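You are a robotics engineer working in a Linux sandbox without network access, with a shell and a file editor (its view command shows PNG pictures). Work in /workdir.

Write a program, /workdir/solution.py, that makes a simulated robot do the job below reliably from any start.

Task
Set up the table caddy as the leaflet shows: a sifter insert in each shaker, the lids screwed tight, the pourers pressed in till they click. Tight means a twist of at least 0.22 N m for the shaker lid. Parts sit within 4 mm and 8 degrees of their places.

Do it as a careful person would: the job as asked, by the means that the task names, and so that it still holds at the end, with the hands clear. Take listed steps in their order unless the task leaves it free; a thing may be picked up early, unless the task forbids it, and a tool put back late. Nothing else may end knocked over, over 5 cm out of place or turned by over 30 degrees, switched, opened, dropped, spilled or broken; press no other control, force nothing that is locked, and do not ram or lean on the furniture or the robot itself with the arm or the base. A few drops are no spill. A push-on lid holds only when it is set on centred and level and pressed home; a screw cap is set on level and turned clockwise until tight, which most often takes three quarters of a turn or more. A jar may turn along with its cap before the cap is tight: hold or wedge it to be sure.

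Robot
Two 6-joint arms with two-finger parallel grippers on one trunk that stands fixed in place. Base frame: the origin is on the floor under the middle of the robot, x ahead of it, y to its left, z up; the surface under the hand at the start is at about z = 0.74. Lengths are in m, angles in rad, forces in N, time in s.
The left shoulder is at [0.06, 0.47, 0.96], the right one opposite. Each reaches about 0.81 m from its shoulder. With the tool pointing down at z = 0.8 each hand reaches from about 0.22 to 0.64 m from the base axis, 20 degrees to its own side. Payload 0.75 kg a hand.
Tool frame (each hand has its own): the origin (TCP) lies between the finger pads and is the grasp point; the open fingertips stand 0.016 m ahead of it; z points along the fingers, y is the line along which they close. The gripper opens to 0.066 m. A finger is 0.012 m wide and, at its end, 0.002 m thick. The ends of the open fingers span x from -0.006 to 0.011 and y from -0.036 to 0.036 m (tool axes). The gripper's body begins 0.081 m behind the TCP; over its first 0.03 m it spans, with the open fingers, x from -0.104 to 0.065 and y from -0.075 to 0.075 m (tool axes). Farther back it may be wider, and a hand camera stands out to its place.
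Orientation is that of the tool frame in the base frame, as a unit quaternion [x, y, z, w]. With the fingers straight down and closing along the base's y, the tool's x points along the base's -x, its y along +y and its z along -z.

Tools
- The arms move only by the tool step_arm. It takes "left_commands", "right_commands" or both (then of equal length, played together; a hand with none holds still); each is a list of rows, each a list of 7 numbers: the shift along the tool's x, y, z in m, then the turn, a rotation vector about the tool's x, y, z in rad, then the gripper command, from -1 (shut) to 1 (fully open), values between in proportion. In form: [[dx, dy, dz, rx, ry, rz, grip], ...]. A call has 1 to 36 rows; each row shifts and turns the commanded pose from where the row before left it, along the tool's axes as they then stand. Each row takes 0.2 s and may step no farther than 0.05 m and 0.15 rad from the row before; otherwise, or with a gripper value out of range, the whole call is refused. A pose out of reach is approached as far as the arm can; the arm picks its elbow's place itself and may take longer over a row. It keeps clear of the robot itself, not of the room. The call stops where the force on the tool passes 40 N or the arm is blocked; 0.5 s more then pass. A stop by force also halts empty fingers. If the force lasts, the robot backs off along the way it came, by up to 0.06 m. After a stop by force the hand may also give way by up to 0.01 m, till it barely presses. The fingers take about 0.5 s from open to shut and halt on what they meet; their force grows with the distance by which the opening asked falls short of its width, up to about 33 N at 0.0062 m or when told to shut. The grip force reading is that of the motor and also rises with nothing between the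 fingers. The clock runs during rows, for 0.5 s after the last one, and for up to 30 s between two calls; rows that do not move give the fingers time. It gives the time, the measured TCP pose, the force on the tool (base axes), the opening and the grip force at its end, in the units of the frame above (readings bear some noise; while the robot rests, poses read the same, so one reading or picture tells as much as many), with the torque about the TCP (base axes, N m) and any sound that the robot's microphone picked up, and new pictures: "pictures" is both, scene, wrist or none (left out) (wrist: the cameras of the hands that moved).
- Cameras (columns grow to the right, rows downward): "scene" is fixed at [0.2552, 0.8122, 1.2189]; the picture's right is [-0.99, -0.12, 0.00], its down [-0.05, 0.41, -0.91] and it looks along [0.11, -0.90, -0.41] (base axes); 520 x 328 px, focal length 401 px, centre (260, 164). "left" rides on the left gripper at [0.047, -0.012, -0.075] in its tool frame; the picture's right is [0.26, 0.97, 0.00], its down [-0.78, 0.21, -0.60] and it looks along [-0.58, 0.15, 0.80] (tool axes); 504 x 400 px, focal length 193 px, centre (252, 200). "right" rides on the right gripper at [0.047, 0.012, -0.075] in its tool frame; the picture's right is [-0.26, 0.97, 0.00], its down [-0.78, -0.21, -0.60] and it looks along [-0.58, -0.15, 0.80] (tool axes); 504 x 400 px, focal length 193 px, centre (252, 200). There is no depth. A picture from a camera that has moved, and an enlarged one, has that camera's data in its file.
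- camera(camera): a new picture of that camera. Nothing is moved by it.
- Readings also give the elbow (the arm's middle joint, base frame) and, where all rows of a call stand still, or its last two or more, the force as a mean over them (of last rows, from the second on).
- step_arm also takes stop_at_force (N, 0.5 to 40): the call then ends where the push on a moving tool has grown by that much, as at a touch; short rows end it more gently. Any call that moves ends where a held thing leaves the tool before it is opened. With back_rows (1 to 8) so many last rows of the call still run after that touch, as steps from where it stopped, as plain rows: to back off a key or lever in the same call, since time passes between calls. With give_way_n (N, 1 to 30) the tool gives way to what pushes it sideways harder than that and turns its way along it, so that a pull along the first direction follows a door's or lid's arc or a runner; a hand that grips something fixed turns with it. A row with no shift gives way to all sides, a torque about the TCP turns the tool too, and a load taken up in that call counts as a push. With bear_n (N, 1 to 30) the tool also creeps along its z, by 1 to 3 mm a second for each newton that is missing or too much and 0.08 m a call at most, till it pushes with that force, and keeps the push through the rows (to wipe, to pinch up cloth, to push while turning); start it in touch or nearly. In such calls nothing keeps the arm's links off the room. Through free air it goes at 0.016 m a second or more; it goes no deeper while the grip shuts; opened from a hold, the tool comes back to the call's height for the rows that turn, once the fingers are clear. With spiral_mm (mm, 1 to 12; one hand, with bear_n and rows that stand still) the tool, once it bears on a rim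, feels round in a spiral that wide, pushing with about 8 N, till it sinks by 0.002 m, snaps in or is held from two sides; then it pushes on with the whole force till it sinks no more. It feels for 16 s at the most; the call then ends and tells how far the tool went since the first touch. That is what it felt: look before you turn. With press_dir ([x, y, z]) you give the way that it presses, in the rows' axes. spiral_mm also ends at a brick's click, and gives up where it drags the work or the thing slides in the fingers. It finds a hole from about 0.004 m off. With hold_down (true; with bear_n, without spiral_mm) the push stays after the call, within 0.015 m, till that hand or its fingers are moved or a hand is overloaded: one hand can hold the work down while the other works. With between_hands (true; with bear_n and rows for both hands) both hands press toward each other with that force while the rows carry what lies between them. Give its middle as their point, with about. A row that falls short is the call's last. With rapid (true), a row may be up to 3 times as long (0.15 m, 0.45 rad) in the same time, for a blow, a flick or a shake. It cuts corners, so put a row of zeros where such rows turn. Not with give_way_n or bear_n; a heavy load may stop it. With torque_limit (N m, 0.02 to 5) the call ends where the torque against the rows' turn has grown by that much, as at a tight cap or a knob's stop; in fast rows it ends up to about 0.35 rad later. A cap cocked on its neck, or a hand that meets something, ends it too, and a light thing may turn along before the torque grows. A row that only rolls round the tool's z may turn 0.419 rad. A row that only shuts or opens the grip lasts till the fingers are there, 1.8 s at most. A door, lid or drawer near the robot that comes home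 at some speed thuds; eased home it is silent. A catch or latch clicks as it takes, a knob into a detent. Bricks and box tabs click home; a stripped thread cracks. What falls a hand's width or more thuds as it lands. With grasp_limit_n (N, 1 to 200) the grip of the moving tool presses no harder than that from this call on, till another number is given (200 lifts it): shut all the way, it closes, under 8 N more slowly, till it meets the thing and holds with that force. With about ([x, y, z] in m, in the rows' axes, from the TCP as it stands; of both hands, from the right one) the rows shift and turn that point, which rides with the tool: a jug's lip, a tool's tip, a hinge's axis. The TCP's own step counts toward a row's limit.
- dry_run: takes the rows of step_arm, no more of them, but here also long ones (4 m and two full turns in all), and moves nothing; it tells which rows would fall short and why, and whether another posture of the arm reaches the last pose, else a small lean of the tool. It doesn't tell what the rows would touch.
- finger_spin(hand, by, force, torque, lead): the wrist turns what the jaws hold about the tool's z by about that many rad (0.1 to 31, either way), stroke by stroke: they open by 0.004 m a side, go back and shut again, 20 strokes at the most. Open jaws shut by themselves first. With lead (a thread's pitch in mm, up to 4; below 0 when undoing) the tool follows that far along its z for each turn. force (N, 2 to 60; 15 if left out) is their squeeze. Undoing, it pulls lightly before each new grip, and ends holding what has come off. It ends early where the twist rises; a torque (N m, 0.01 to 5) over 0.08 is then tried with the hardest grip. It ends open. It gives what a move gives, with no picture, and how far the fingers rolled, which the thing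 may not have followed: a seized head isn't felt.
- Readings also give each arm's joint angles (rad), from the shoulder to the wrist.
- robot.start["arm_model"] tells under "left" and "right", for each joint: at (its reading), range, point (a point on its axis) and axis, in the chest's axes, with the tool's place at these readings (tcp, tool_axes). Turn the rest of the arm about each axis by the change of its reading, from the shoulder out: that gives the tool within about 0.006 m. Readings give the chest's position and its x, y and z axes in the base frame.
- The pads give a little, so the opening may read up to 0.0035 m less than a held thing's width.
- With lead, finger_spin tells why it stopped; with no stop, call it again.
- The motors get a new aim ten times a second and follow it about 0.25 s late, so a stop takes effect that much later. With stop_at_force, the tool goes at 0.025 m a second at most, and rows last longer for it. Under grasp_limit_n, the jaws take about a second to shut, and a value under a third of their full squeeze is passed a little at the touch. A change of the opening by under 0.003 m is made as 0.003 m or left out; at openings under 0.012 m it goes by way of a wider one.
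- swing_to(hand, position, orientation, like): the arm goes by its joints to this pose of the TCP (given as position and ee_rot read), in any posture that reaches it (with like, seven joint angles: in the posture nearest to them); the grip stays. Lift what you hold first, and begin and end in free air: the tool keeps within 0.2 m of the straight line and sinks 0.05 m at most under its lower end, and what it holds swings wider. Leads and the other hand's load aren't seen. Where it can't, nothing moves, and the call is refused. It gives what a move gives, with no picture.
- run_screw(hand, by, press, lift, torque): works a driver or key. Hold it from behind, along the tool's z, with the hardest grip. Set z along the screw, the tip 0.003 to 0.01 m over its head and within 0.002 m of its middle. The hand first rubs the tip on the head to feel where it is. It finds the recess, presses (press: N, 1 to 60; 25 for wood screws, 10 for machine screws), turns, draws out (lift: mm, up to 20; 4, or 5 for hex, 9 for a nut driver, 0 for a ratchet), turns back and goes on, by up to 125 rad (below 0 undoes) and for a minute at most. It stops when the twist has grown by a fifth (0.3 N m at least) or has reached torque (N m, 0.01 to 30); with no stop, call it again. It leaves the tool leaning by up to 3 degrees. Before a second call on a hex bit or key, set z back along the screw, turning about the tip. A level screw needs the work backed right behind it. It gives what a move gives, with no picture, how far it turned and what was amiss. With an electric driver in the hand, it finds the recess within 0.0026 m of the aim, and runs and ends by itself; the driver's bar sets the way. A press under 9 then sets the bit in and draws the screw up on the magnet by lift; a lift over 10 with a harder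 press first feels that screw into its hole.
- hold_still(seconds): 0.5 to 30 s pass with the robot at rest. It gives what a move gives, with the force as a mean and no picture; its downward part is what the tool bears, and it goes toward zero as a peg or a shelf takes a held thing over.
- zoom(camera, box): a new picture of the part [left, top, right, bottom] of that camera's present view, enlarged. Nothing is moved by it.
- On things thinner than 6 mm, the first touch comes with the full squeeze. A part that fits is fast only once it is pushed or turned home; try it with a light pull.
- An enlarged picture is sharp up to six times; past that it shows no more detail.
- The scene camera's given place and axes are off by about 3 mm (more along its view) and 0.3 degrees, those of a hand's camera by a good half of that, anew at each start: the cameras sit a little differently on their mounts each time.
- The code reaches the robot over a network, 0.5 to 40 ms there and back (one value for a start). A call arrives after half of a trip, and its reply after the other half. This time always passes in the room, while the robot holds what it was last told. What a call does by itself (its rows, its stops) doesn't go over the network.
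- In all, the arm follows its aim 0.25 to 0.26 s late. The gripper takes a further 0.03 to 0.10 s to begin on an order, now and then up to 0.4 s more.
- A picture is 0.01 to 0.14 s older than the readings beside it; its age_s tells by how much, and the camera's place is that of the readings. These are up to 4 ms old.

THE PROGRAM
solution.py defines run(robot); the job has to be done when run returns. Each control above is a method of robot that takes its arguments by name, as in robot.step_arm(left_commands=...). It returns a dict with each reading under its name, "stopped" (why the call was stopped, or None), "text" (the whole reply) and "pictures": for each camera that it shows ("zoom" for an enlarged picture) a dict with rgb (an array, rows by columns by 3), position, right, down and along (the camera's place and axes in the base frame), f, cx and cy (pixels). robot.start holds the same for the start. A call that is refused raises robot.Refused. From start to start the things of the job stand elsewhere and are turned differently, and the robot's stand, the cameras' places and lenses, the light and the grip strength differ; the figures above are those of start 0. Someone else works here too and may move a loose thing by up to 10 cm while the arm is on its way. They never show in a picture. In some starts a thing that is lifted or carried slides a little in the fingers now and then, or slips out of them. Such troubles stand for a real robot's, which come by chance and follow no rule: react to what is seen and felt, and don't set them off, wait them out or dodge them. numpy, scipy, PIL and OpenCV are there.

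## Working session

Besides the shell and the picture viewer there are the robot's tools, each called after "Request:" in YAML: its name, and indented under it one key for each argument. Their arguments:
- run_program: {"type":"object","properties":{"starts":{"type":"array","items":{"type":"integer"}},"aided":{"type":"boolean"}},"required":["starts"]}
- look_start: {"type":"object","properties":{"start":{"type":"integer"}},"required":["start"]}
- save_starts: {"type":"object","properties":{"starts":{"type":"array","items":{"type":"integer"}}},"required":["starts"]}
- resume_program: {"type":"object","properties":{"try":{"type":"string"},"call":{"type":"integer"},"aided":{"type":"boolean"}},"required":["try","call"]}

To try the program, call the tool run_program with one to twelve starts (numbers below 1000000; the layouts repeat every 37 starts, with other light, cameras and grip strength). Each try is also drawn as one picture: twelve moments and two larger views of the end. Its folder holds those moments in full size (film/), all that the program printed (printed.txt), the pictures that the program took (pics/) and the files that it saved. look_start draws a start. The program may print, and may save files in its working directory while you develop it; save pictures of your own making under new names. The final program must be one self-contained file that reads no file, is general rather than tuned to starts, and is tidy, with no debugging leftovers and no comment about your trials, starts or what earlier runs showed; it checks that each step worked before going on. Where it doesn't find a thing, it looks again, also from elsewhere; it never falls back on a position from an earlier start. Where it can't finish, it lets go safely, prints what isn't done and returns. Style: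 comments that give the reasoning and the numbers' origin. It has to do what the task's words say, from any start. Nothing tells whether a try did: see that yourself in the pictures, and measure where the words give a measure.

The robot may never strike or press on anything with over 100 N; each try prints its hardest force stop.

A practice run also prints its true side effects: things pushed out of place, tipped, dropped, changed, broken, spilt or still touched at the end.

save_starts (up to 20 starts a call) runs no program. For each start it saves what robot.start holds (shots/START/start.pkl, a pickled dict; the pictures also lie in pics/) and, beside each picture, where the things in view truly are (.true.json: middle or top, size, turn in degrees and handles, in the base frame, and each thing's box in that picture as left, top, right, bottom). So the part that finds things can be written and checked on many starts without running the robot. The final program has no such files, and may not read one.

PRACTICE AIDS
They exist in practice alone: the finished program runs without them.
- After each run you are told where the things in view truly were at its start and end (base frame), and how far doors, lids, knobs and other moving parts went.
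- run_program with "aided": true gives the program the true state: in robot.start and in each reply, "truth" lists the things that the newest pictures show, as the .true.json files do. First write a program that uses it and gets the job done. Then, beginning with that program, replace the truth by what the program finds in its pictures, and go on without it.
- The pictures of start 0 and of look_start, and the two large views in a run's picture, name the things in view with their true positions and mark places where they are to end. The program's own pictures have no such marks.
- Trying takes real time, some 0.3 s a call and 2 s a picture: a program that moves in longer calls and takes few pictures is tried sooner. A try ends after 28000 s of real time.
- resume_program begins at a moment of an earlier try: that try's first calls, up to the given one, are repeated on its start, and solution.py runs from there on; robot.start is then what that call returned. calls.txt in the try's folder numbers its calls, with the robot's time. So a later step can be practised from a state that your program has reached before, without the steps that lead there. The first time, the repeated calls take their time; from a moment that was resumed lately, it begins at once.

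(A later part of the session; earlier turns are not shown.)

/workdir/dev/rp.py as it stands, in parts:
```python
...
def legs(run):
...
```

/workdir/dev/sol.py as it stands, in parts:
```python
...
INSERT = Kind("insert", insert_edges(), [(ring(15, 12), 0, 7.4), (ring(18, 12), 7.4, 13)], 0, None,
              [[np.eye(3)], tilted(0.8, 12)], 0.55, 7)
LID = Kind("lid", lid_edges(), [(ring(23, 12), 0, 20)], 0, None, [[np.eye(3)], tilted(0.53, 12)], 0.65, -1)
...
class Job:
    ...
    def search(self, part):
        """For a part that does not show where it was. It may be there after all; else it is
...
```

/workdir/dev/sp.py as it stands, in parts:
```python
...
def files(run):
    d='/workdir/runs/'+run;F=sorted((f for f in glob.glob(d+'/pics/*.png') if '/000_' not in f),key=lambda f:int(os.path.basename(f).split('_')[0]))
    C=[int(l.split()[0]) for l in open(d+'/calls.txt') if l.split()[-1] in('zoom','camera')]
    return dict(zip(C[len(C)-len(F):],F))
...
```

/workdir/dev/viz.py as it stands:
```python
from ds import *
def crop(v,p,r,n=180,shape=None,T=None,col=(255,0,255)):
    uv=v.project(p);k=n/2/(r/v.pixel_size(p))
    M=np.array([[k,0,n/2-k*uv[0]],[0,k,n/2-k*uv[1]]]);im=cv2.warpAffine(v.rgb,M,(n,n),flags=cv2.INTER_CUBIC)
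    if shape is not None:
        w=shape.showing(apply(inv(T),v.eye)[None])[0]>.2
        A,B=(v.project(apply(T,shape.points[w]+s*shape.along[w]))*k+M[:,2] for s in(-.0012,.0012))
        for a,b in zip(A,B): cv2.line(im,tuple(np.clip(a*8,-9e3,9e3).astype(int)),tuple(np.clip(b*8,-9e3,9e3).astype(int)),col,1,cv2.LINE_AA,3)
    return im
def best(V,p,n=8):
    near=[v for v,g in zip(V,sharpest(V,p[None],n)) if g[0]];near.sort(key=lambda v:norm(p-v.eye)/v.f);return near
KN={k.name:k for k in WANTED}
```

View /workdir/runs/052_start188/film.png

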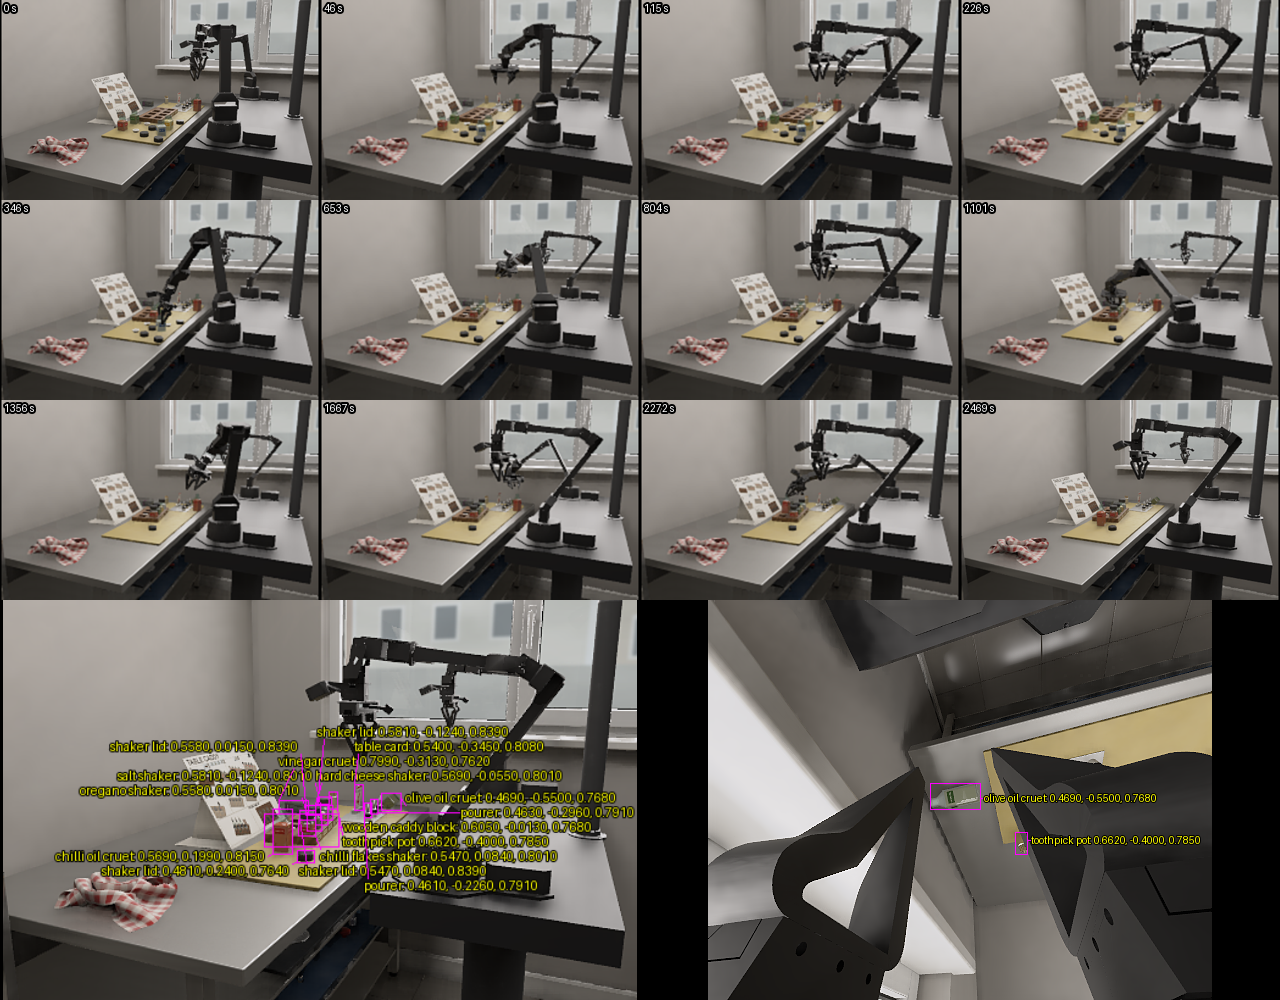

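```bash
cd /workdir && sed -n 1,22p runs/052_start188/log.txt | cut -c1-190; sed -n 80,273p src/64_planning.py
```

```text
0 0 ck cpu 1
1 1 way 1 [1.0]
3 4 way 1 [1.0]
9 9 way 1 [1.0]
15 12 way 1 [1.0]
21 16 way 1 [1.0]
27 19 way 1 [1.0]
33 23 way 1 [1.0]
39 27 way 1 [1.0]
45 30 way 1 [1.0]
51 34 way 1 [1.0]
57 38 way 1 [1.0]
63 41 way 1 [1.0]
69 45 way 1 [1.0]
75 48 way 1 [1.0]
81 52 way 1 [1.0]
87 56 way 1 [1.0]
93 60 way 1 [1.0]
99 64 way 1 [1.0]
101 69 way 1 [1.0]
107 74 way 1 [1.0]
113 77 way 1 [1.0]
            cost = np.array(cost)
            return cost.min((0, 3)) + grasps.cost, cost.min(0).argmin(-1), APPROACHES[cost.min(3).argmin(0)]
        return self.remember(part, compute)

    def seat_efforts(self, seat, heights, turn=np.eye(4)):
        """The hand needs room at the seat, and also while the part is tipped on its way in."""
        cost = grasp_efforts(self.arms, heights, seat.kind, (seat.pose @ turn)[None])[0]
        for a, arm in enumerate(self.arms):
            T = tipped(seat, arm, rise=-EASING[seat.kind][3]) @ turn
            cost[a] = np.maximum(cost[a], grasp_efforts([arm], heights, seat.kind, T[None], backs=(0,))[0, 0])
        grasps = GRASPS[seat.kind]
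        return cost + grasps.seat_cost[:, None] + shunned(seat.pose @ turn @ grasps.poses, seat.failed)

    def seating(self, seat, *others, gone=None):
        """As it will be once the seats `others` are filled, and the part `gone` is in the hand."""
        def compute():
            extra = [Part(s.kind, s.pose) for s in others]
            self.world.parts += extra
            heights = self.world.heights(gone, *seat.under)
            del self.world.parts[len(self.world.parts) - len(extra):]
            return cheapest(self.seat_efforts(seat, heights))
        return self.remember((seat, others, gone), compute)

    def least(self, seat, *others):
        return (self.seating(seat, *others)[0] + GRASPS[seat.kind].cost).min()

    def stops(self, part, seats):
        """Poses to set a part down at, the seat of each if any, and their grasps' costs and turns."""
        kind, lying = part.kind, bool(abs(part.pose[2, 2]) < 0.6)
        leaning = bool(kind in (LID, INSERT) and part.pose[2, 2] < 0.8)
        rolled = bool(lying and kind.period == np.pi / 2 and abs(part.pose[2, :2]).min() > 0.4)

        def compute():
            heights, poses = self.world.heights(), []
            # A lying part may first have to be turned round, to be taken from its top end.
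            # A flat one that leans far may be let go tilted, to rock back onto its foot.
            for stance in ([None] + lying * [[R @ rot_z(np.pi / 4 * rolled) for R in tilted(np.pi / 2, 12)]]
                           + leaning * [tilted(0.6, 6)]):
                poses += list(put_downs(self.world, heights, kind, stance))
            stops, cost = [(T, None) for T in poses], grasp_efforts(self.arms, heights, kind, np.reshape(poses, (-1, 4, 4)))
            for seat in seats if kind is POURER else []:  # it can wait loosely in any cruet, turned any way
                heights, turns = self.world.heights(*seat.under), [pose(R=R) for R in turned(2 * np.pi, 12)]
                stops += [(seat.pose @ turn, seat) for turn in turns]
                cost = np.vstack([cost, [self.seat_efforts(seat, heights, turn) for turn in turns]])
            return stops, *cheapest(cost)
        return self.remember((id(GRASPS[kind]), lying, rolled, leaning), compute)

    def first_leg(self, part, seat, seats):
        """The first carry of the best way, with the whole way's cost; None if there is none."""
        grasps = GRASPS[part.kind]
        take, take_turn, approach = self.taking(part)
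        put, put_turn = self.seating(seat, gone=part if norm(part.middle - seat.mouth[:3, 3]) < 0.2 else None)

        def leg(costs, turns, goal, to):
            a, g = np.unravel_index(costs.argmin(), costs.shape)
            hold = grasps.poses[g, take_turn[a, g]]
            # The part's frame is turned by one of its equal turns, so that the hold stays the same.
            return Leg(costs[a, g], part, self.arms[a], hold, approach[a, g], grasps.width[g],
                       goal @ grasps.poses[g, turns[a, g]] @ inv(hold), to)

        best = leg(take + put, put_turn, seat.pose, seat)
        if best.cost > REGRASP + 0.3 and np.isfinite(take.min() + put.min()):
            stops, cost, turn = self.stops(part, seats)
            if stops:
                onward = (cost + grasps.cost + put).min((1, 2)) + REGRASP
                if ((take + cost).min((1, 2)) + onward).min() > 4 * REGRASP:
                    onward = np.minimum(onward, (cost + grasps.cost + (cost + onward[:, None, None]).min(0)).min((1, 2)) + REGRASP)
                total = take + cost + onward[:, None, None]
                k = total.min((1, 2)).argmin()
                best = min(best, leg(total[k], turn[k], *stops[k]), key=lambda leg: leg.cost)
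        return best if np.isfinite(best.cost) else None

    def next_leg(self, pairs):
        """Of these (part, seat) pairs, the one to go on with: a cheap one, and before all one whose
        seat would be hard to get at once the others are filled. The pourers begin far from the tray,
        so that one can be handed over in a nearer cruet."""
        seats = list(dict.fromkeys(seat for _, seat in pairs))
        empty = [s for s in seats if s.occupant is None]
        legs = []
        for part, seat in pairs:
            leg = self.first_leg(part, seat, empty) if seat.occupant in (None, part) else None
            if leg:
                now, last = self.least(seat), self.least(seat, *(s for s in empty if s is not seat))
                far = norm((seat.mouth - self.world.tray)[:2, 3]) * (seat.kind is POURER)
                legs.append((min(leg.cost, 8) - 2 * min(last - now, 8) - 100 * far - 50 * bool(part.seat), leg))
        return min(legs, key=lambda pair: pair[0], default=(0, None))[1]


# How a part is eased in: it is tipped, its lowest point dips into the mouth, slides to the
# mouth's wall, which centres it, and then it is set upright. The numbers are the distance of
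# that point from the axis, the angle, how far inside the wall it dips, how deep, how far it is
# pushed past the wall, and how deep it is set upright. A lid goes over its neck, so its lowest
# point starts outside. A shaker rocks in its pocket, so its neck gives way to an insert.
# A pourer's plug tapers, so it goes straight in.
EASING = {**dict.fromkeys(SHAKERS, (0.030, 0.15, 0.003, 0.003, 0.002, 0.006)),
          **dict.fromkeys(CRUETS, (0.030, 0.12, 0.003, 0.003, 0.002, 0.006)),
          POT: (0.015, 0.2, 0.003, 0.003, 0.002, 0.006), INSERT: (0.015, 0.27, 0.0035, 0.0035, 0.004, 0.004),
          LID: (0.020, 0.2, -0.002, 0.006, 0.0015, 0.009), CARD: (0.028, 0.25, 0.006, 0.008, 0.002, 0.008),
          POURER: (0.008, 0, -0.0007, 0.003, 0, 0.005)}


def low_side(seat, arm):
    """A part is tipped towards the shoulder, since a soft arm that presses down drifts the other
    way; a bottle over its nearest corner, the card over its nearer end."""
    mouth = seat.mouth
    turn = heading(arm.shoulder - mouth[:3, 3]) - heading(mouth[:, 0])
    if seat.kind.period == np.pi / 2:
        turn -= wrap(turn - np.pi / 4, np.pi / 2)
    elif seat.kind is CARD:
        turn -= wrap(turn, np.pi)
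    return compass(heading(mouth[:, 0]) + turn)


def tipped(seat, arm, share=1.0, slide=0.0, rise=0.0, mouth=None):
    """The part's pose over its seat, tipped by a share of its angle, then slid and raised."""
    reach, angle = EASING[seat.kind][:2]
    mouth, side = seat.mouth if mouth is None else mouth, low_side(seat, arm)
    low = mouth[:3, 3] + side * reach
    return pose(low + side * slide + UP * rise, rot(np.cross(UP, side) * angle * share)) @ pose(-low) @ mouth


def twist_plan(world, arms, lid):
    """The arm and the run of tool poses, clockwise from above, for the strokes that turn a lid.
    A long run needs few strokes, and an upright hand turns by its wrist alone."""
    heights, best = world.heights(lid, *lid.seat.under), (np.inf, None, None)
    for arm, holds in itertools.product(arms, GRASPS[LID].poses[:, ::-1]):
        tools = lid.pose @ holds
        cost = effort(arm, heights, tools, LID_OPENING)
        cost[~(norm(arm.inverse(tools) - arm.inverse(np.roll(tools, 1, 0))) < 1)] = np.inf  # the wrist's range ends there
        entry = effort(arm, heights, tools, LID_OPENING, (0.02, 0.045, STAND_OFF))
        for first, count in itertools.product(range(len(tools)), range(3, 11)):
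            run = (first + np.arange(count)) % len(tools)
            total = cost[run].max() + entry[run].max() / 2 + 16 / (count - 1) + 2 * (1 + tools[0, 2, 2]) + holds[0, 2, 0] / 2
            if total < best[0]:
                best = total, arm, holds[run]
    return best[1:]


def spout_plan(world, arms, pourer, angle):
    """The arm, and the run of tool poses, for turning a pourer where it sits."""
    grasps, poses = GRASPS[POURER], pourer.pose @ pose(R=rot_z(np.linspace(0, angle, 3)))
    cost = grasp_efforts(arms, world.heights(pourer, *pourer.seat.under), POURER, poses).max(0)[..., 0]
    cost += grasps.cost + grasps.seat_cost
    a, g = np.unravel_index(cost.argmin(), cost.shape)
    return arms[a] if np.isfinite(cost[a, g]) else None, poses @ grasps.poses[g, 0]


def seats_cost(world, arms, caddy):
    """What the empty seats will cost, each in its turn, with the caddy at this pose."""
    model, costs = World(world.board, caddy), []
    model.leaflet = world.leaflet
    for seats, real_seats in zip(model.steps, world.steps):
        costs += [Planner(model, arms).least(seat) for seat, real in zip(seats, real_seats) if not real.filled]
        for seat in seats:
            model.parts.append(Part(seat.kind, seat.pose))
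            model.parts[-1].seat = seat
    return np.minimum(costs, 30)


def wall_grasp(world, arms, shift):
    """The cost, arm, tool pose and width for sliding the caddy by a wall between two empty pockets.
    The pull should pass near its middle, or it turns."""
    heights, best = world.heights(caddy_top=-POCKET_DEPTH), (np.inf, None, None, 0)
    for one, other in itertools.combinations([k.name for k in BOTTLES if world.is_free(k.name)], 2):
        a, b = (apply(world.caddy, [*PLACES[name][:2], -0.009]) for name in (one, other))
        if norm(b - a) < 0.075:
            tools = np.array([pose((a + b) / 2) @ grasp(0, heading(b - a) + side * np.pi / 2, lean)
                              for side in (1, -1) for lean in span(0.6, 0.15)])
            lever = abs(np.cross((a + b) / 2 - world.caddy[:3, 3], unit(shift))[2])
            for arm in arms:
                cost = 60 * lever + 3 * (1 + tools[:, 2, 2]) + np.maximum(
                    *(effort(arm, heights, pose(by) @ tools, 0.04, (0, 0.03, STAND_OFF)) for by in (0 * shift, shift)))
                best = min(best, (cost.min(), arm, tools[cost.argmin()], norm(b - a) - PLACES[one][2]), key=lambda g: g[0])
    return best


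def slide_plan(world, arms):
    """At the board's far edge some seats are out of easy reach. Returns the shift that helps most,
    and the grasp for it; or None. The caddy stays within 0.038 m of where it stood."""
    now = seats_cost(world, arms, world.caddy)
    if now.max(initial=0) < 6:
        return None
    heights, best, plan = world.heights(caddy_top=BOARD_Z - CADDY_Z), now.sum() - 4, None
    foot = level(rectangle(0, 0, *CADDY_SIZE, 0.008)[0][:, :2], BOARD_Z - CADDY_Z + 0.003)
    for far, way in grid([0.025, 0.038], np.pi + span(1.2, 0.4)):
        shift = (world.first_caddy - world.caddy)[:3, 3] + far * compass(way)
        path = pose(np.outer(np.linspace(0.2, 1, 9), shift)) @ world.caddy
        if norm(shift) > 0.012 and heights.room(path, foot).min() > 0:
            cost, *hold = wall_grasp(world, arms, shift)
            if np.isfinite(cost):
                cost = cost / 2 + seats_cost(world, arms, path[-1]).sum()
                if cost < best:
                    best, plan = cost, (shift, *hold)
    return plan
```

```bash
cd /workdir && grep -E "LEG|TROUBLE|SLIDE|REFOUND|still|faint|found|EXC|ADRIFT|AGAIN|TIGHT|SEATED" runs/052_start190/log.txt | cut -c1-190 | head -70
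```

```text
196 129 faint salt 0.9616 [0.567 0.139 0.795]
211 175 faint salt 0.6359 [0.259 -0.392 0.762]
226 196 faint salt 0.552 [0.812 -0.107 0.770]
238 209 faint salt 0.5488 [0.584 0.269 0.789]
253 229 found 20 []
253 229 LEG chilli flakes left 0.07611 0.045 0.044 0.3 [0.543 0.206 0.795] chilli flakes [0.430 -0.017 0.762]
290 273 SEATED chilli flakes chilli flakes 0.7361 [-1.1 0.6 0.1 2.2 -1.1 -0.3]
290 273 LEG oregano left 0.9804 0.045 0.044 0.6 [0.530 0.066 0.795] oregano [0.429 -0.087 0.762]
325 310 SEATED oregano oregano 0.4834 [-0.7 -0.4 1.8 -2.4 0.8 0.3]
325 310 LEG cheese left 3.184 0.045 0.044 0.15 [0.543 0.274 0.796] None [0.344 -0.043 0.754]
351 338 LEG cheese right 0.04 0.045 0.044 0.3 [0.344 -0.042 0.792] cheese [0.428 -0.154 0.762]
388 392 SEATED cheese cheese 0.7628 [-0.8 -1.2 -1.7 0.5 0.2 -1.1]
388 392 LEG salt left 3.2 0.045 0.044 0.3 [0.567 0.139 0.795] None [0.352 0.110 0.754]
415 424 LEG salt right 0.1603 0.045 0.044 0.45 [0.351 0.111 0.793] salt [0.426 -0.225 0.762]
452 474 SEATED salt salt 0.4599 [-0.3 -1.3 -1.7 1.2 -0.7 0.4]
452 474 LEG insert left 0.04 0.036 0.01227 0.3 [0.462 0.070 0.762] chilli flakes [0.426 -0.015 0.833]
487 514 SEATED insert chilli flakes 0.3928 [0.1 -0.0 5.2 1.0 1.7 0.0]
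501 539 AGAIN 0.3811 [1.0 0.0 0.6 3.4 4.8 0.0]
501 539 LEG insert left 0.5097 0.036 0.01389 0.6 [0.395 0.195 0.762] oregano [0.428 -0.084 0.833]
536 586 SEATED insert oregano 0.7231 [0.1 1.3 0.9 1.3 -1.3 0.0]
536 586 LEG insert left 3.201 0.036 0.01227 0.3 [0.462 0.138 0.762] None [0.352 0.110 0.754]
560 611 LEG insert right 0.1606 0.036 0.01311 0.45 [0.353 0.109 0.762] cheese [0.428 -0.154 0.833]
594 649 SEATED insert cheese 0.6832 [-0.3 -2.1 1.2 7.2 0.5 -0.0]
607 669 AGAIN 0.8532 [-0.8 -0.4 1.6 1.3 -1.5 0.0]
607 669 LEG insert left 3.201 0.036 0.01227 0.3 [0.361 0.271 0.762] None [0.352 0.110 0.754]
633 697 LEG insert right 0.1638 0.036 0.01311 0.45 [0.353 0.110 0.762] salt [0.427 -0.224 0.833]
667 738 SEATED insert salt 0.4828 [-0.2 0.2 0.7 0.8 -1.1 0.0]
667 738 LEG lid left 0.04 0.046 0.012 0.3 [0.317 0.022 0.764] chilli flakes [0.427 -0.015 0.835]
715 796 SEATED lid chilli flakes 0.273 [-0.6 -0.0 4.3 -2.9 -1.6 -0.0]
729 822 AGAIN 0.1699 [0.3 1.1 -4.2 1.1 -0.5 0.0]
729 822 TROUBLE the lid is not in its place
757 849 still lid 0.1637
757 849 faint lid 0.734 [0.301 -0.041 0.803]
773 876 faint lid 0.7278 [0.282 -0.017 0.769]
789 906 faint lid 0.6141 [0.280 0.034 0.768]
1004 1088 found 19 ['lid']
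1004 1088 LEG lid left 0.04006 0.046 0.012 0.3 [0.284 0.245 0.764] chilli flakes [0.429 -0.015 0.835]
1039 1131 SEATED lid chilli flakes 0 [0.0 0.0 0.0 0.0 0.0 0.0]
1053 1156 AGAIN 0.1214 [0.1 1.0 -4.0 1.3 0.7 -0.0]
1053 1156 TROUBLE the lid is not in its place
1081 1184 still lid 0.1992
1081 1184 faint lid 0.7262 [0.300 -0.040 0.802]
1097 1210 faint lid 0.655 [0.518 0.060 0.776]
1113 1242 faint lid 0.6469 [0.274 -0.008 0.758]
1333 1441 faint lid 0.5305 [0.816 -0.141 0.750]
1345 1464 faint lid 0.523 [0.521 0.046 0.763]
1361 1494 faint lid 0.4407 [0.263 -0.462 0.756]
1374 1513 found 18 ['lid']
1374 1513 LEG lid left 0.3266 0.046 0.012 0.6 [0.614 0.274 0.762] chilli flakes [0.430 -0.015 0.835]
1408 1552 SEATED lid chilli flakes 0.7829 [-0.3 0.3 0.0 1.9 -0.6 0.0]
1453 1651 TIGHT 12.86 3
1457 1654 SEATED lid chilli flakes 0.7696 [-0.6 -0.5 -0.3 1.5 -0.3 0.0]
1457 1654 LEG lid left 3.049 0.046 0.012 0.75 [0.274 -0.063 0.760] oregano [0.428 -0.083 0.835]
1493 1705 SEATED lid oregano 0.8022 [-0.4 0.3 -0.4 1.8 -0.8 -0.0]
1530 1792 TIGHT 12.83 2
1534 1794 SEATED lid oregano 0.7284 [0.0 0.2 -0.8 0.7 -1.9 0.0]
1737 1955 faint lid 0.5699 [0.522 0.045 0.764]
1753 1986 found 18 ['lid']
1753 1986 LEG toothpicks right 0.1224 0.03 0.035 0.3 [0.317 -0.306 0.786] toothpicks [0.488 -0.225 0.762]
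1788 2030 SEATED toothpicks toothpicks 0.5411 [-1.0 -0.7 0.5 0.5 0.5 -0.0]
1788 2030 LEG card right 0.04 0.002 0.075 0.3 [0.448 -0.451 0.809] card [0.532 -0.225 0.762]
1841 2079 SEATED card card 0.808 [0.6 0.8 -0.9 -0.4 0.3 -0.5]
1841 2079 LEG chilli oil right 0.04 0.045 0.073 0.3 [0.584 -0.549 0.816] chilli oil [0.500 -0.085 0.762]
1874 2114 SEATED chilli oil chilli oil 0.7904 [0.6 -0.1 -0.1 1.4 -0.8 0.2]
1874 2114 LEG vinegar right 1.526 0.045 0.073 -0.45 [0.283 -0.506 0.816] vinegar [0.499 -0.155 0.762]
1910 2152 SEATED vinegar vinegar 0.5681 [0.2 -2.3 4.3 0.0 -0.8 0.2]
1910 2152 LEG olive oil right 1.806 0.0244 0.113 0.45 [0.293 -0.385 0.815] olive oil [0.501 -0.015 0.762]
1926 2177 ADRIFT [-1.7 3.1 -10.3 -0.5 0.4 0.5] [-4.9 -19.9 3.9 -1.0 4.7 2.9]
1939 2191 ADRIFT [4.0 -4.0 -6.6 -0.5 0.4 -0.7] [8.4 -12.9 3.7 2.3 -3.4 -4.6]
1958 2208 SEATED olive oil olive oil 0.7433 [1.0 -0.2 -0.6 -2.3 0.9 -1.5]
```

```bash
cd /workdir && awk '$1>=196 && $1<=213' runs/052_start188/log.txt | cut -c1-190; echo; awk '$1>=452 && $1<=502' runs/052_start190/log.txt | cut -c1-190; echo ; awk '$1>=667 && $1<=730' runs/052_start190/log.txt | cut -c1-190
```

```text
196 128 focus [0.0 0.0 0.0 -25.0 -15.0 28.0] [0.0 0.0 0.0 -25.0 6.0 0.0]
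196 128 found 20 []
196 128 ck cpu 25
196 128 SLIDE right [-0.038 0.000 0.000] [0.516 -0.019 0.783]
197 156 way 1 [1.0]
200 162 caddy 0.948 [-1.0 -0.4 0.4 0.2 0.0 0.1]
202 166 at [0.8 0.8 0.1 -0.2 0.2 0.1]
204 167 grip 0 0.0235 [-0.1 1.1 -1.8 0.2 0.1 -0.0]
204 167 TROUBLE the fingers missed the caddy's wall
208 172 ck cpu 29
208 172 SLIDE right [-0.037 0.000 0.000] [0.515 -0.019 0.783]
209 177 way 1 [1.0]
212 178 caddy 0.2133 [-1.7 -3.1 -1.7 -0.1 -0.1 -0.2]
212 178 caddy wide 0.8996 [50.1 -4.9 0.3 0.2 -0.1 8.5]
212 178 TROUBLE the caddy has moved
212 178 ck cpu 33
212 178 LEG cheese left 3.325 0.045 0.044 0.3 [0.410 0.203 0.795] None [0.464 0.016 0.754]
213 180 way 1 [1.0]

452 474 SEATED salt salt 0.4599 [-0.3 -1.3 -1.7 1.2 -0.7 0.4]
452 474 ck cpu 30
452 474 ck cpu 30
452 474 LEG insert left 0.04 0.036 0.01227 0.3 [0.462 0.070 0.762] chilli flakes [0.426 -0.015 0.833]
453 475 way 1 [1.0]
455 479 way 1 [1.0]
458 484 confirm insert 0.7902 [0.3 0.4 0.4 0.0 -0.0 0.0]
461 486 confirm insert 0.8339 [-0.0 0.0 0.1 0.0 -0.0 0.0]
463 489 at [-2.4 2.6 -0.1 -0.4 -0.1 -0.0]
465 491 grip 0.0347 0.036 [1.8 -3.9 0.7 -0.6 -0.4 0.2]
467 494 way 2 [1.0, 1.0]
471 497 held 0.7546 [-0.5 1.1 0.3 0.0 0.4 0.0] 0.0347
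473 498 caddy 0.7617 [3.1 0.6 -0.7 0.3 -0.4 -0.3]
475 500  dip [0.2 -2.2 1.4 -0.1 0.1 -0.1] -4.61
477 505  up [0.5 0.9 -2.4]
478 506  in [0.2 -1.6 -3.5] [-12.2, 13.9, 4.0]
479 508  wiggle [0.0 -2.1 -3.2]
485 512 caddy 0.6722 [-1.1 -0.2 1.5 0.4 -0.1 -0.1]
487 514 SEATED insert chilli flakes 0.3928 [0.1 -0.0 5.2 1.0 1.7 0.0]
488 514 way 1 [1.0]
492 520 way 1 [1.0]
496 527 way 1 [1.0]
498 533 way 1 [1.0]
501 539 AGAIN 0.3811 [1.0 0.0 0.6 3.4 4.8 0.0]
501 539 ck cpu 31
501 539 LEG insert left 0.5097 0.036 0.01389 0.6 [0.395 0.195 0.762] oregano [0.428 -0.084 0.833]
502 540 way 1 [1.0]

667 738 SEATED insert salt 0.4828 [-0.2 0.2 0.7 0.8 -1.1 0.0]
667 738 ck cpu 32
667 738 ck cpu 32
667 738 LEG lid left 0.04 0.046 0.012 0.3 [0.317 0.022 0.764] chilli flakes [0.427 -0.015 0.835]
668 739 way 1 [1.0]
670 743 way 1 [0.4]
674 753 confirm lid 0.8231 [-0.2 -0.4 -0.5 0.0 -0.0 -0.0]
677 756 confirm lid 0.8812 [0.1 0.1 -0.0 0.0 -0.0 0.0]
679 758 at [0.2 1.8 0.4 -0.1 -0.1 0.1]
681 760 grip 0.0444 0.046 [2.1 -1.4 -0.7 -0.2 -0.2 -0.0]
683 763 way 2 [1.0, 1.0]
687 766 held 0.6812 [-0.5 1.2 -0.5 0.0 -1.2 -0.0] 0.0444
689 767 caddy 0.7218 [3.0 0.6 -0.5 -0.1 -0.2 -0.2]
691 770  dip [2.5 -2.2 7.9 -0.8 -0.5 0.4] -1.173
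693 773  up [4.5 -6.3 7.5]
694 774  in [4.4 -6.0 3.9] [-5.7, 6.7, 6.3]
695 776  wiggle [3.0 -5.1 2.8]
699 780 held 0.695 [-1.9 -0.1 -0.9 0.0 -8.9 -0.0] 0.0444
701 781 caddy 0.6286 [-1.0 0.5 1.3 0.1 0.3 -0.4]
703 784  dip [-0.2 -0.1 0.5 -0.4 -0.2 0.2] 2.216
705 787  up [0.4 -1.6 -5.7]
706 788  in [0.5 -1.0 -6.6] [-11.5, 14.7, 6.7]
707 790  wiggle [0.6 -2.2 -6.6]
713 795 caddy 0.6773 [0.7 -0.8 0.9 0.1 0.2 0.3]
715 796 SEATED lid chilli flakes 0.273 [-0.6 -0.0 4.3 -2.9 -1.6 -0.0]
716 796 way 1 [1.0]
720 802 way 1 [1.0]
724 810 way 1 [1.0]
726 815 way 1 [1.0]
729 822 AGAIN 0.1699 [0.3 1.1 -4.2 1.1 -0.5 0.0]
729 822 TROUBLE the lid is not in its place
730 822 way 1 [1.0]
```

```bash
cd /workdir/dev && ls ../runs/052_start190/pics | grep png | awk -F_ '$1>=470 && $1<=502' | tr '\n' ' '; cat sp.py; grep -E "^ *(47[0-9]|48[0-9]|49[0-9]|50[01]) " ../runs/052_start190/calls.txt | cut -c1-120 | head -40
```

```text
479_zoom.png 481_right.png 493_right.png 495_zoom.png 502_zoom.png import sys,glob,cv2,numpy as np,os,functools
@functools.cache
def files(run):
    d='/workdir/runs/'+run;F=sorted((f for f in glob.glob(d+'/pics/*.png') if '/000_' not in f),key=lambda f:int(os.path.basename(f).split('_')[0]))
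    C=[int(l.split()[0]) for l in open(d+'/calls.txt') if l.split()[-1] in('zoom','camera')]
    return dict(zip(C[len(C)-len(F):],F))
def tile(L,c=3,sc=.75):
    c=min(c,len(L));h,w=max(i.shape[0] for i in L),max(i.shape[1] for i in L)+6;W=np.zeros((h*-(-len(L)//c),w*c,3),'u1')
    for k,im in enumerate(L): W[h*(k//c):][:im.shape[0],w*(k%c):w*(k%c)+im.shape[1]]=im
    cv2.imwrite('/workdir/m.png',cv2.resize(W,None,fx=sc,fy=sc,interpolation=cv2.INTER_AREA))
if __name__=='__main__':
    L=[]
    for a in sys.argv[1:]:
        if 'start' in a: run=a;continue
        im=cv2.imread(files(run)[int(a)]);cv2.putText(im,a,(4,16),0,.55,(255,0,255),1);L.append(im)
    tile(L)
470 497.2 s hold_still
471 497.2 s zoom
472 498.2 s hold_still
473 498.2 s camera
474 499.4 s step_arm
475 500.5 s step_arm
476 501.8 s step_arm
477 504.8 s step_arm
478 505.7 s step_arm
479 507.8 s step_arm
480 508.5 s step_arm
481 509.5 s step_arm
482 510.4 s step_arm
483 511.5 s step_arm
484 512.5 s hold_still
485 512.5 s camera
486 513.6 s hold_still
487 513.6 s zoom
488 514.4 s swing_to
489 518.1 s step_arm
490 519.1 s hold_still
491 519.1 s zoom
492 519.9 s swing_to
493 525.6 s step_arm
494 526.6 s hold_still
495 526.6 s zoom
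496 527.4 s swing_to
497 532.1 s step_arm
498 532.9 s swing_to
499 538.2 s step_arm
500 539.2 s hold_still
501 539.2 s zoom
```

```bash
cd /workdir/dev && python3 sp.py 052_start190 471 473 485 487 491 495 501 687 715
```

```text
(no output)
```

View /workdir/m.png

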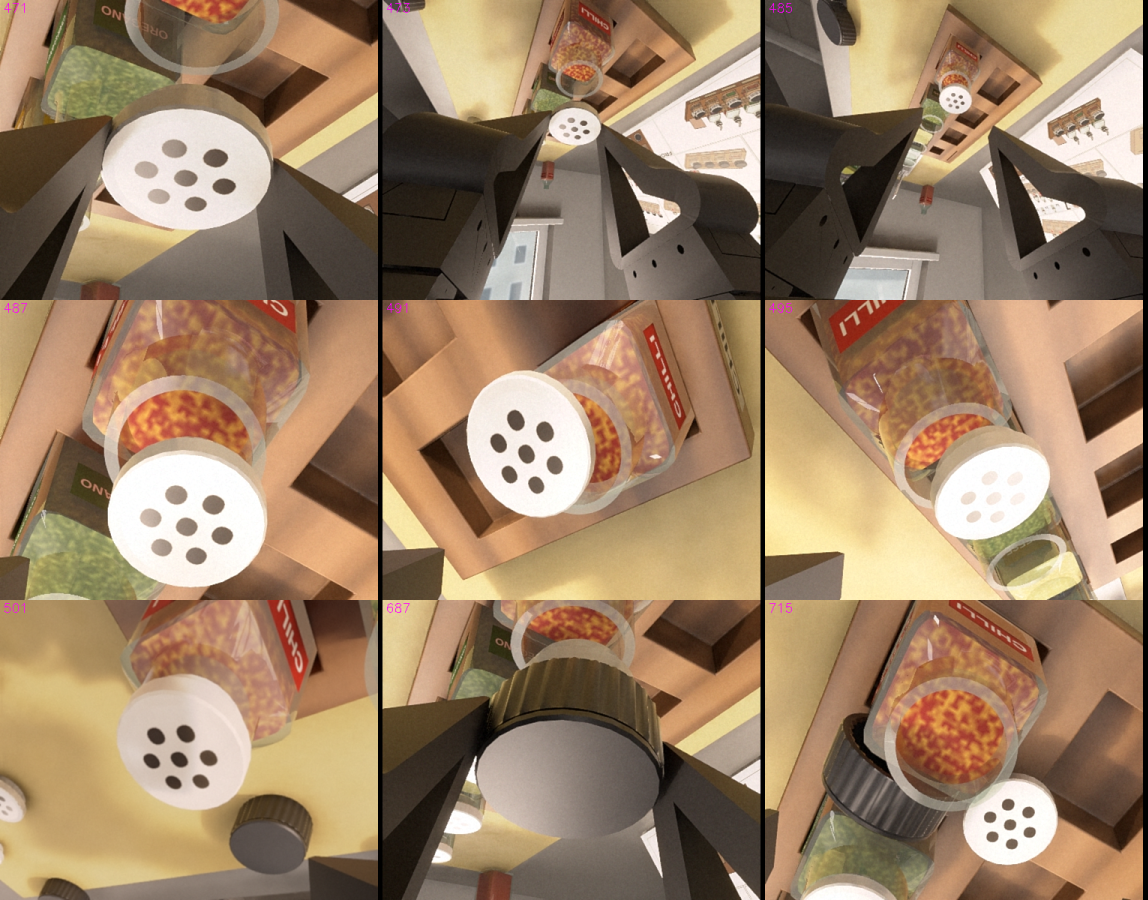

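```bash
cd /workdir/dev && export OMP_NUM_THREADS=1 OPENBLAS_NUM_THREADS=1 && sed -n '/def legs/,/^def /p' rp.py && cat > t99.py <<'EOF'
from rp import *
import glob
K={'insert':INSERT,'lid':LID}[sys.argv[1]]
vec=lambda s:np.array(re.search(r'\[(.*?)\]',s).group(1).split(),float)
rows=[]
for d in sorted(glob.glob('/workdir/runs/04[2379]_*')+glob.glob('/workdir/runs/05[2-9]_*')):
  run=os.path.basename(d)
  for L in legs(run):
    if L['kind'] is not K or not L['seat']: continue
    ev=L['ev'];k=next((i for i,e in enumerate(ev) if e[1]=='twist'),len(ev));ev=ev[:k]
    ins=[e for e in ev if e[1] in('in','wiggle')];S=[e for e in ev if e[1]=='SEATED'];A=[e for e in ev if e[1]=='AGAIN'];D=[e for e in ev if e[1]=='dip'];U=[e for e in ev if e[1]=='up']
    if not ins or not S: continue
    m=lambda e:float(e[2].split('[')[0].split()[-1])
    rows.append((-vec(ins[-1][2])[2],run[1:3]+'_'+run[9:],ins[-1][0],len(D),ins[-1][1],vec(D[-1][2])[:3],float(D[-1][2].split()[-1]),vec(U[-1][2]),m(S[0]),vec(S[0][2])[:5],m(A[0]) if A else None,vec(A[0][2])[:5] if A else None))
rows.sort(key=lambda r:r[0])
print(len(rows),np.percentile([r[0] for r in rows],[0,2,5,10,25,50,75,95]).round(1),'tries',np.bincount([r[3] for r in rows]))
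for k,r in enumerate(rows):
    if k<14 or r[10] is not None: print('%.1f'%r[0],*r[1:5],r[5].round(0),'%.0f'%r[6],r[7].round(0),'| %.2f'%r[8],r[9].round().astype(int),*(('| %.2f'%r[10],r[11].round().astype(int)) if r[10] is not None else ()))
EOF
python3 t99.py insert
```

```text
def legs(run):
    out=[]
    for l in open(f'/workdir/runs/{run}/log.txt'):
        w=l.split()
        if len(w)>2 and w[2]=='LEG':
            m=re.match(r'(\d+) \S+ LEG (.*) (left|right) (\S+) (\S+) (\S+) (\S+) \[(.*?)\] (.*) \[(.*)\]',l);g=m.groups()
            out.append(dict(c=int(g[0]),kind=KN[g[1]],arm=g[2],w=float(g[4]),z=float(g[5]),lean=float(g[6]),p=np.array(g[7].split(),float),seat=g[8],ev=[]))
        elif out and len(w)>2 and w[0].isdigit(): out[-1]['ev'].append((int(w[0]),w[2],l))
    return out
def over(v,shape,T,col=(255,0,255)):
236 [2.6 2.9 3.1 3.2 4.2 5.1 5.9 6.8] tries [  0 228   5   2   1]
2.6 42_138 1019 1 wiggle [2. 0. 2.] 3 [-2.  2. -2.] | 0.76 [-1  0  1  1 -1]
2.6 49_179 616 1 wiggle [0. 1. 1.] -4 [-1.  2. -3.] | 0.84 [ 0  1  1  2 -1]
2.7 49_172 483 1 wiggle [ 0.  1. -0.] -2 [-1.  1. -3.] | 0.79 [-1  1  1  0 -1]
2.8 52_184 574 1 wiggle [ 3. -0.  3.] 4 [-1.  2. -3.] | 0.51 [ 0 -1  0  1  0]
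2.9 42_136 350 1 wiggle [ 2. -0.  2.] 5 [ 0.  2. -4.] | 0.00 [0 0 0 0 0] | 0.91 [0 0 1 1 1]
2.9 42_136 420 1 wiggle [ 0.  1. -1.] -2 [-1.  1. -3.] | 0.79 [-1  1  2  0  0]
2.9 42_140 478 2 wiggle [ 0. -1.  1.] 0 [-2.  2. -3.] | 0.68 [-1  1  2 -4 -5]
2.9 47_167 438 1 wiggle [ 1. -1.  2.] -4 [-0.  3. -2.] | 0.71 [0 1 1 0 0]
2.9 49_179 492 1 wiggle [ 0. -0. -0.] 2 [-1.  1. -3.] | 0.84 [-1  1  1  2 -1]
2.9 49_181 446 3 wiggle [2. 0. 1.] -4 [-0.  1. -2.] | 0.74 [ 0  0  1  1 -1]
2.9 49_181 479 1 wiggle [-0.  1.  0.] 2 [-0.  1. -3.] | 0.63 [ 0  1  1  2 -1]
3.0 47_167 471 1 wiggle [ 1.  0. -2.] -3 [-0.  1. -3.] | 0.86 [-1  0  0  0 -1]
3.1 42_135 852 1 wiggle [-1. -1.  0.] 1 [-0.  3. -3.] | 0.00 [0 0 0 0 0] | 0.72 [-1 -1  0  1  0]
3.1 42_136 451 1 wiggle [2. 0. 4.] 3 [-1.  2. -0.] | 0.75 [  2   2   6   8 -18] | 0.80 [  2   1   7  10 -18]
3.2 52_188 480 1 wiggle [-1.  0.  0.] -1 [-2.  1. -3.] | 0.80 [  0   0   7  -6 -19] | 0.86 [  4  -2   7  -8 -25]
3.2 52_190 479 1 wiggle [ 0. -2.  1.] -5 [ 0.  1. -2.] | 0.39 [0 0 5 1 2] | 0.38 [1 0 1 3 5]
3.3 42_135 895 1 wiggle [-1. -0. -1.] -3 [-1.  2. -2.] | 0.00 [0 0 0 0 0] | 0.70 [-2  1  1  0  0]
4.1 52_189 453 1 in [ 1. -0.  0.] 2 [-0.  3. -4.] | 0.41 [ 2  0  1 -3 -9] | 0.81 [0 1 2 0 0]
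4.2 43_147 490 1 in [ 2. -0.  1.] 3 [-1.  1. -3.] | 0.24 [-1 -1  0 -1 -4] | 0.80 [-1  2  1  0  0]
4.6 49_172 404 1 in [ 0. -1.  3.] -4 [-1.  2. -4.] | 0.84 [ 0  2  1 -7  0] | 0.92 [-1  0  1  0 -1]
4.7 47_162 423 1 in [2. 1. 2.] 3 [-1.  3. -4.] | 0.00 [0 0 0 0 0] | 0.78 [-1  1  2  0  0]
4.7 52_193 484 1 in [ 0. -0.  1.] 2 [-1.  2. -4.] | 0.00 [0 0 0 0 0] | 0.88 [-1  1  1  1  4]
5.1 43_156 451 1 in [-1.  0. -2.] 1 [-1.  3. -5.] | 0.40 [ 1 -1  0  0 -2] | 0.79 [-1  0  1  0  1]
5.1 49_179 440 1 in [-0.  2.  1.] -1 [-2. -1. -4.] | 0.00 [0 0 0 0 0] | 0.89 [-1  1  2  1  0]
5.5 52_190 586 1 in [1. 1. 1.] -4 [-2. -2. -4.] | 0.68 [ 0 -2  1  7  0] | 0.85 [-1  0  2  1 -2]
5.8 43_155 528 1 in [-0.  0. -1.] 0 [-1.  2. -6.] | 0.78 [  0  -1   5 -15  -6] | 0.72 [ 0 -1  4 -6 -9]
5.8 47_160 508 1 in [-0.  1. -0.] 1 [-2.  0. -0.] | 0.00 [0 0 0 0 0] | 0.79 [-1 -1 -1  0  0]
5.8 49_171 466 1 in [-0. -1.  1.] -4 [-1.  1. -4.] | 0.85 [ 0  2  1 -7 -1] | 0.89 [ 0  0  0 -1 -1]
6.0 42_141 372 1 in [ 1.  1. -1.] 3 [-1.  4. -5.] | 0.82 [ 0  2  1 -7 -1] | 0.81 [0 0 1 1 0]
6.0 43_153 406 1 in [1. 1. 1.] 2 [-1.  1. -2.] | 0.00 [0 0 0 0 0] | 0.90 [-1  1  1  0 -1]
6.2 47_168 399 1 in [ 0. -0.  0.] 3 [-0.  3. -4.] | 0.00 [0 0 0 0 0] | 0.84 [-1  2  0  0  0]
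6.3 47_160 584 1 in [-0.  1.  1.] 4 [-2. -2. -4.] | 0.00 [0 0 0 0 0] | 0.85 [0 0 0 0 0]
6.4 43_155 457 1 in [ 1. -0. -0.] 3 [-2.  2. -4.] | 0.00 [0 0 0 0 0] | 0.70 [ 0  1 -1  6  0]
6.6 43_153 448 1 in [ 1.  0. -1.] 3 [ 0.  1. -2.] | 0.00 [0 0 0 0 0] | 0.89 [ 1  1  1  0 -1]
6.6 52_192 563 1 in [2. 1. 0.] 3 [-2.  2. -5.] | 0.00 [0 0 0 0 0] | 0.85 [-1  0  0  3  0]
7.0 47_159 470 1 wiggle [ 0. -0. -0.] 3 [-0.  4. -3.] | 0.29 [0 1 0 0 0] | 0.89 [ 0  1  0 -1  0]
7.0 52_192 516 1 in [0. 0. 0.] 1 [-0.  4. -5.] | 0.00 [0 0 0 0 0] | 0.76 [-1  1 -1  7  0]
```

```bash
cd /workdir/dev && awk '$1>=453 && $1<=516' ../runs/052_start188/log.txt | grep -v way | cut -c1-170; python3 sp.py 052_start188 472 474 488 493 497 503 508 511
```

```text
453 457 SEATED insert chilli flakes 0.8197 [-0.0 1.1 0.7 -0.0 -0.3 0.0]
453 457 ck cpu 39
453 457 LEG insert left 0.5785 0.036 0.01389 0.6 [0.553 0.173 0.762] oregano [0.565 0.011 0.833]
457 461 confirm insert 0.7445 [-0.1 0.1 -0.0 -0.0 -0.0 0.0]
460 463 confirm insert 0.7959 [-0.0 -0.3 -0.3 -0.0 -0.0 0.0]
462 465 at [-2.7 3.7 -3.0 -0.9 -0.3 0.2]
464 467 at [1.8 -2.7 1.1 0.4 0.0 0.4]
466 470 grip 0.0346 0.036 [-1.0 0.7 -2.1 0.0 -0.1 -0.1]
472 477 held 0.6288 [-0.6 0.6 0.2 0.1 -1.1 -0.1] 0.0346
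474 478 caddy 0.7372 [0.7 0.4 1.5 0.1 0.0 0.3]
476 481  dip [-1.2 0.4 0.3 0.3 -0.0 -0.0] -1.1
478 485  up [-2.2 1.3 -3.1]
479 486  in [1.1 -1.1 -3.4] [-11.4, 11.7, 6.2]
480 488  wiggle [2.2 -0.7 -3.2]
486 493 caddy 0.7017 [-0.0 -0.6 1.7 0.2 0.1 -0.1]
488 494 SEATED insert oregano 0.8044 [0.1 0.1 7.1 -6.4 -19.3 0.0]
503 514 AGAIN 0.8646 [3.5 -1.5 6.9 -7.6 -25.3 -0.0]
503 514 TROUBLE the insert sits badly
503 514 ck cpu 40
503 514 LEG insert right 0.28 0.036 0.01389 0.6 [0.569 0.010 0.846] salt [0.587 -0.127 0.833]
507 520 confirm insert 0.7618 [-0.4 -1.7 -0.3 -3.1 -3.6 -0.4]
510 522 confirm insert 0.6495 [0.3 0.0 -0.1 -0.2 -0.1 0.3]
512 524 at [-0.5 3.7 -0.8 -0.6 -0.4 -0.1]
514 526 grip 0 0.036 [1.0 3.7 3.2 0.5 -0.2 -0.1]
514 526 TROUBLE the fingers missed the insertTraceback (most recent call last):
  File "/workdir/dev/sp.py", line 15, in <module>
    im=cv2.imread(files(run)[int(a)]);cv2.putText(im,a,(4,16),0,.55,(255,0,255),1);L.append(im)
                  ~~~~~~~~~~^^^^^^^^
KeyError: 493
```

View /workdir/m.png

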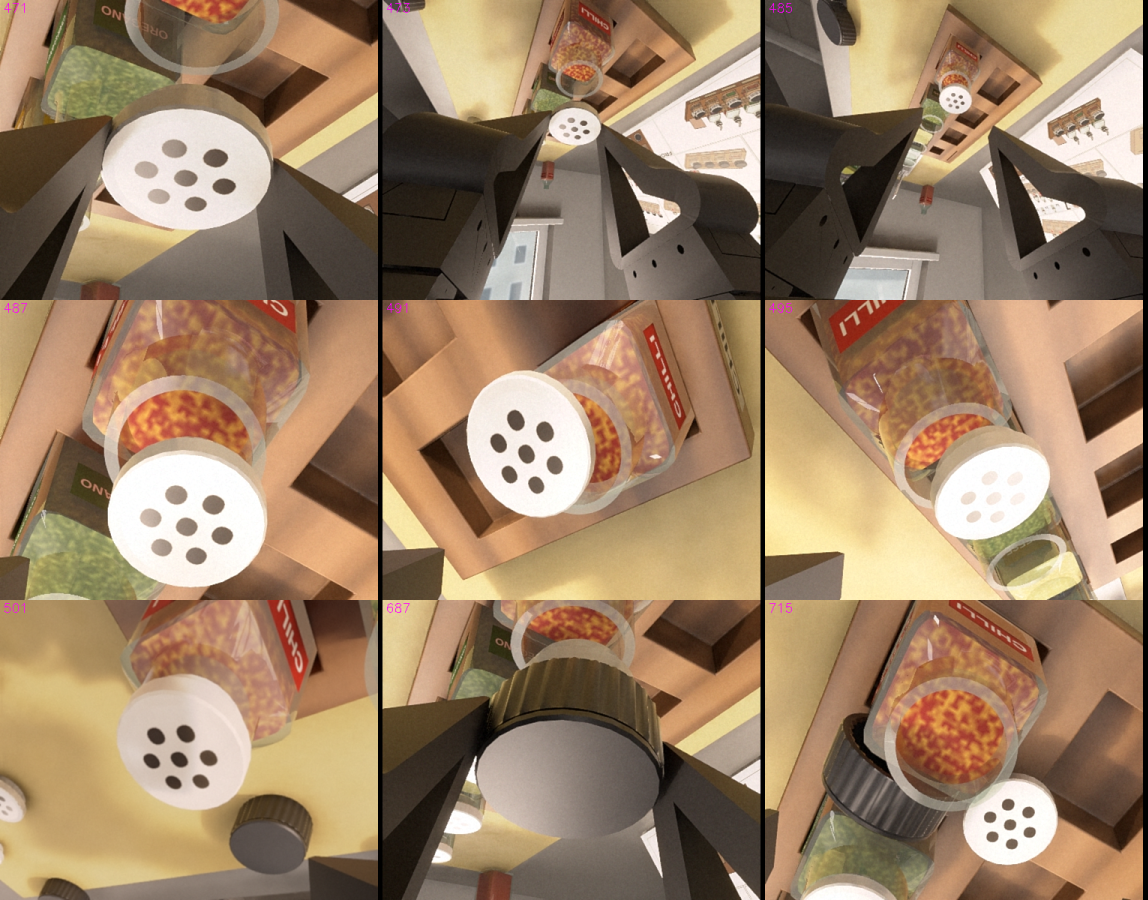

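```bash
cd /workdir/dev && python3 - <<'EOF'
import re
s=open('sp.py').read()
s=s.replace("        im=cv2.imread(files(run)[int(a)]);cv2.putText(im,a,(4,16),0,.55,(255,0,255),1);L.append(im)\n","        lo,hi=(a.split('-')*2)[:2]\n        for c,f in files(run).items():\n            if int(lo)<=c<=int(hi): im=cv2.imread(f);cv2.putText(im,str(c),(4,16),0,.55,(255,0,255),1);L.append(im)\n")
open('sp.py','w').write(s)
EOF
python3 sp.py 052_start188 472-514
```

```text
(no output)
```

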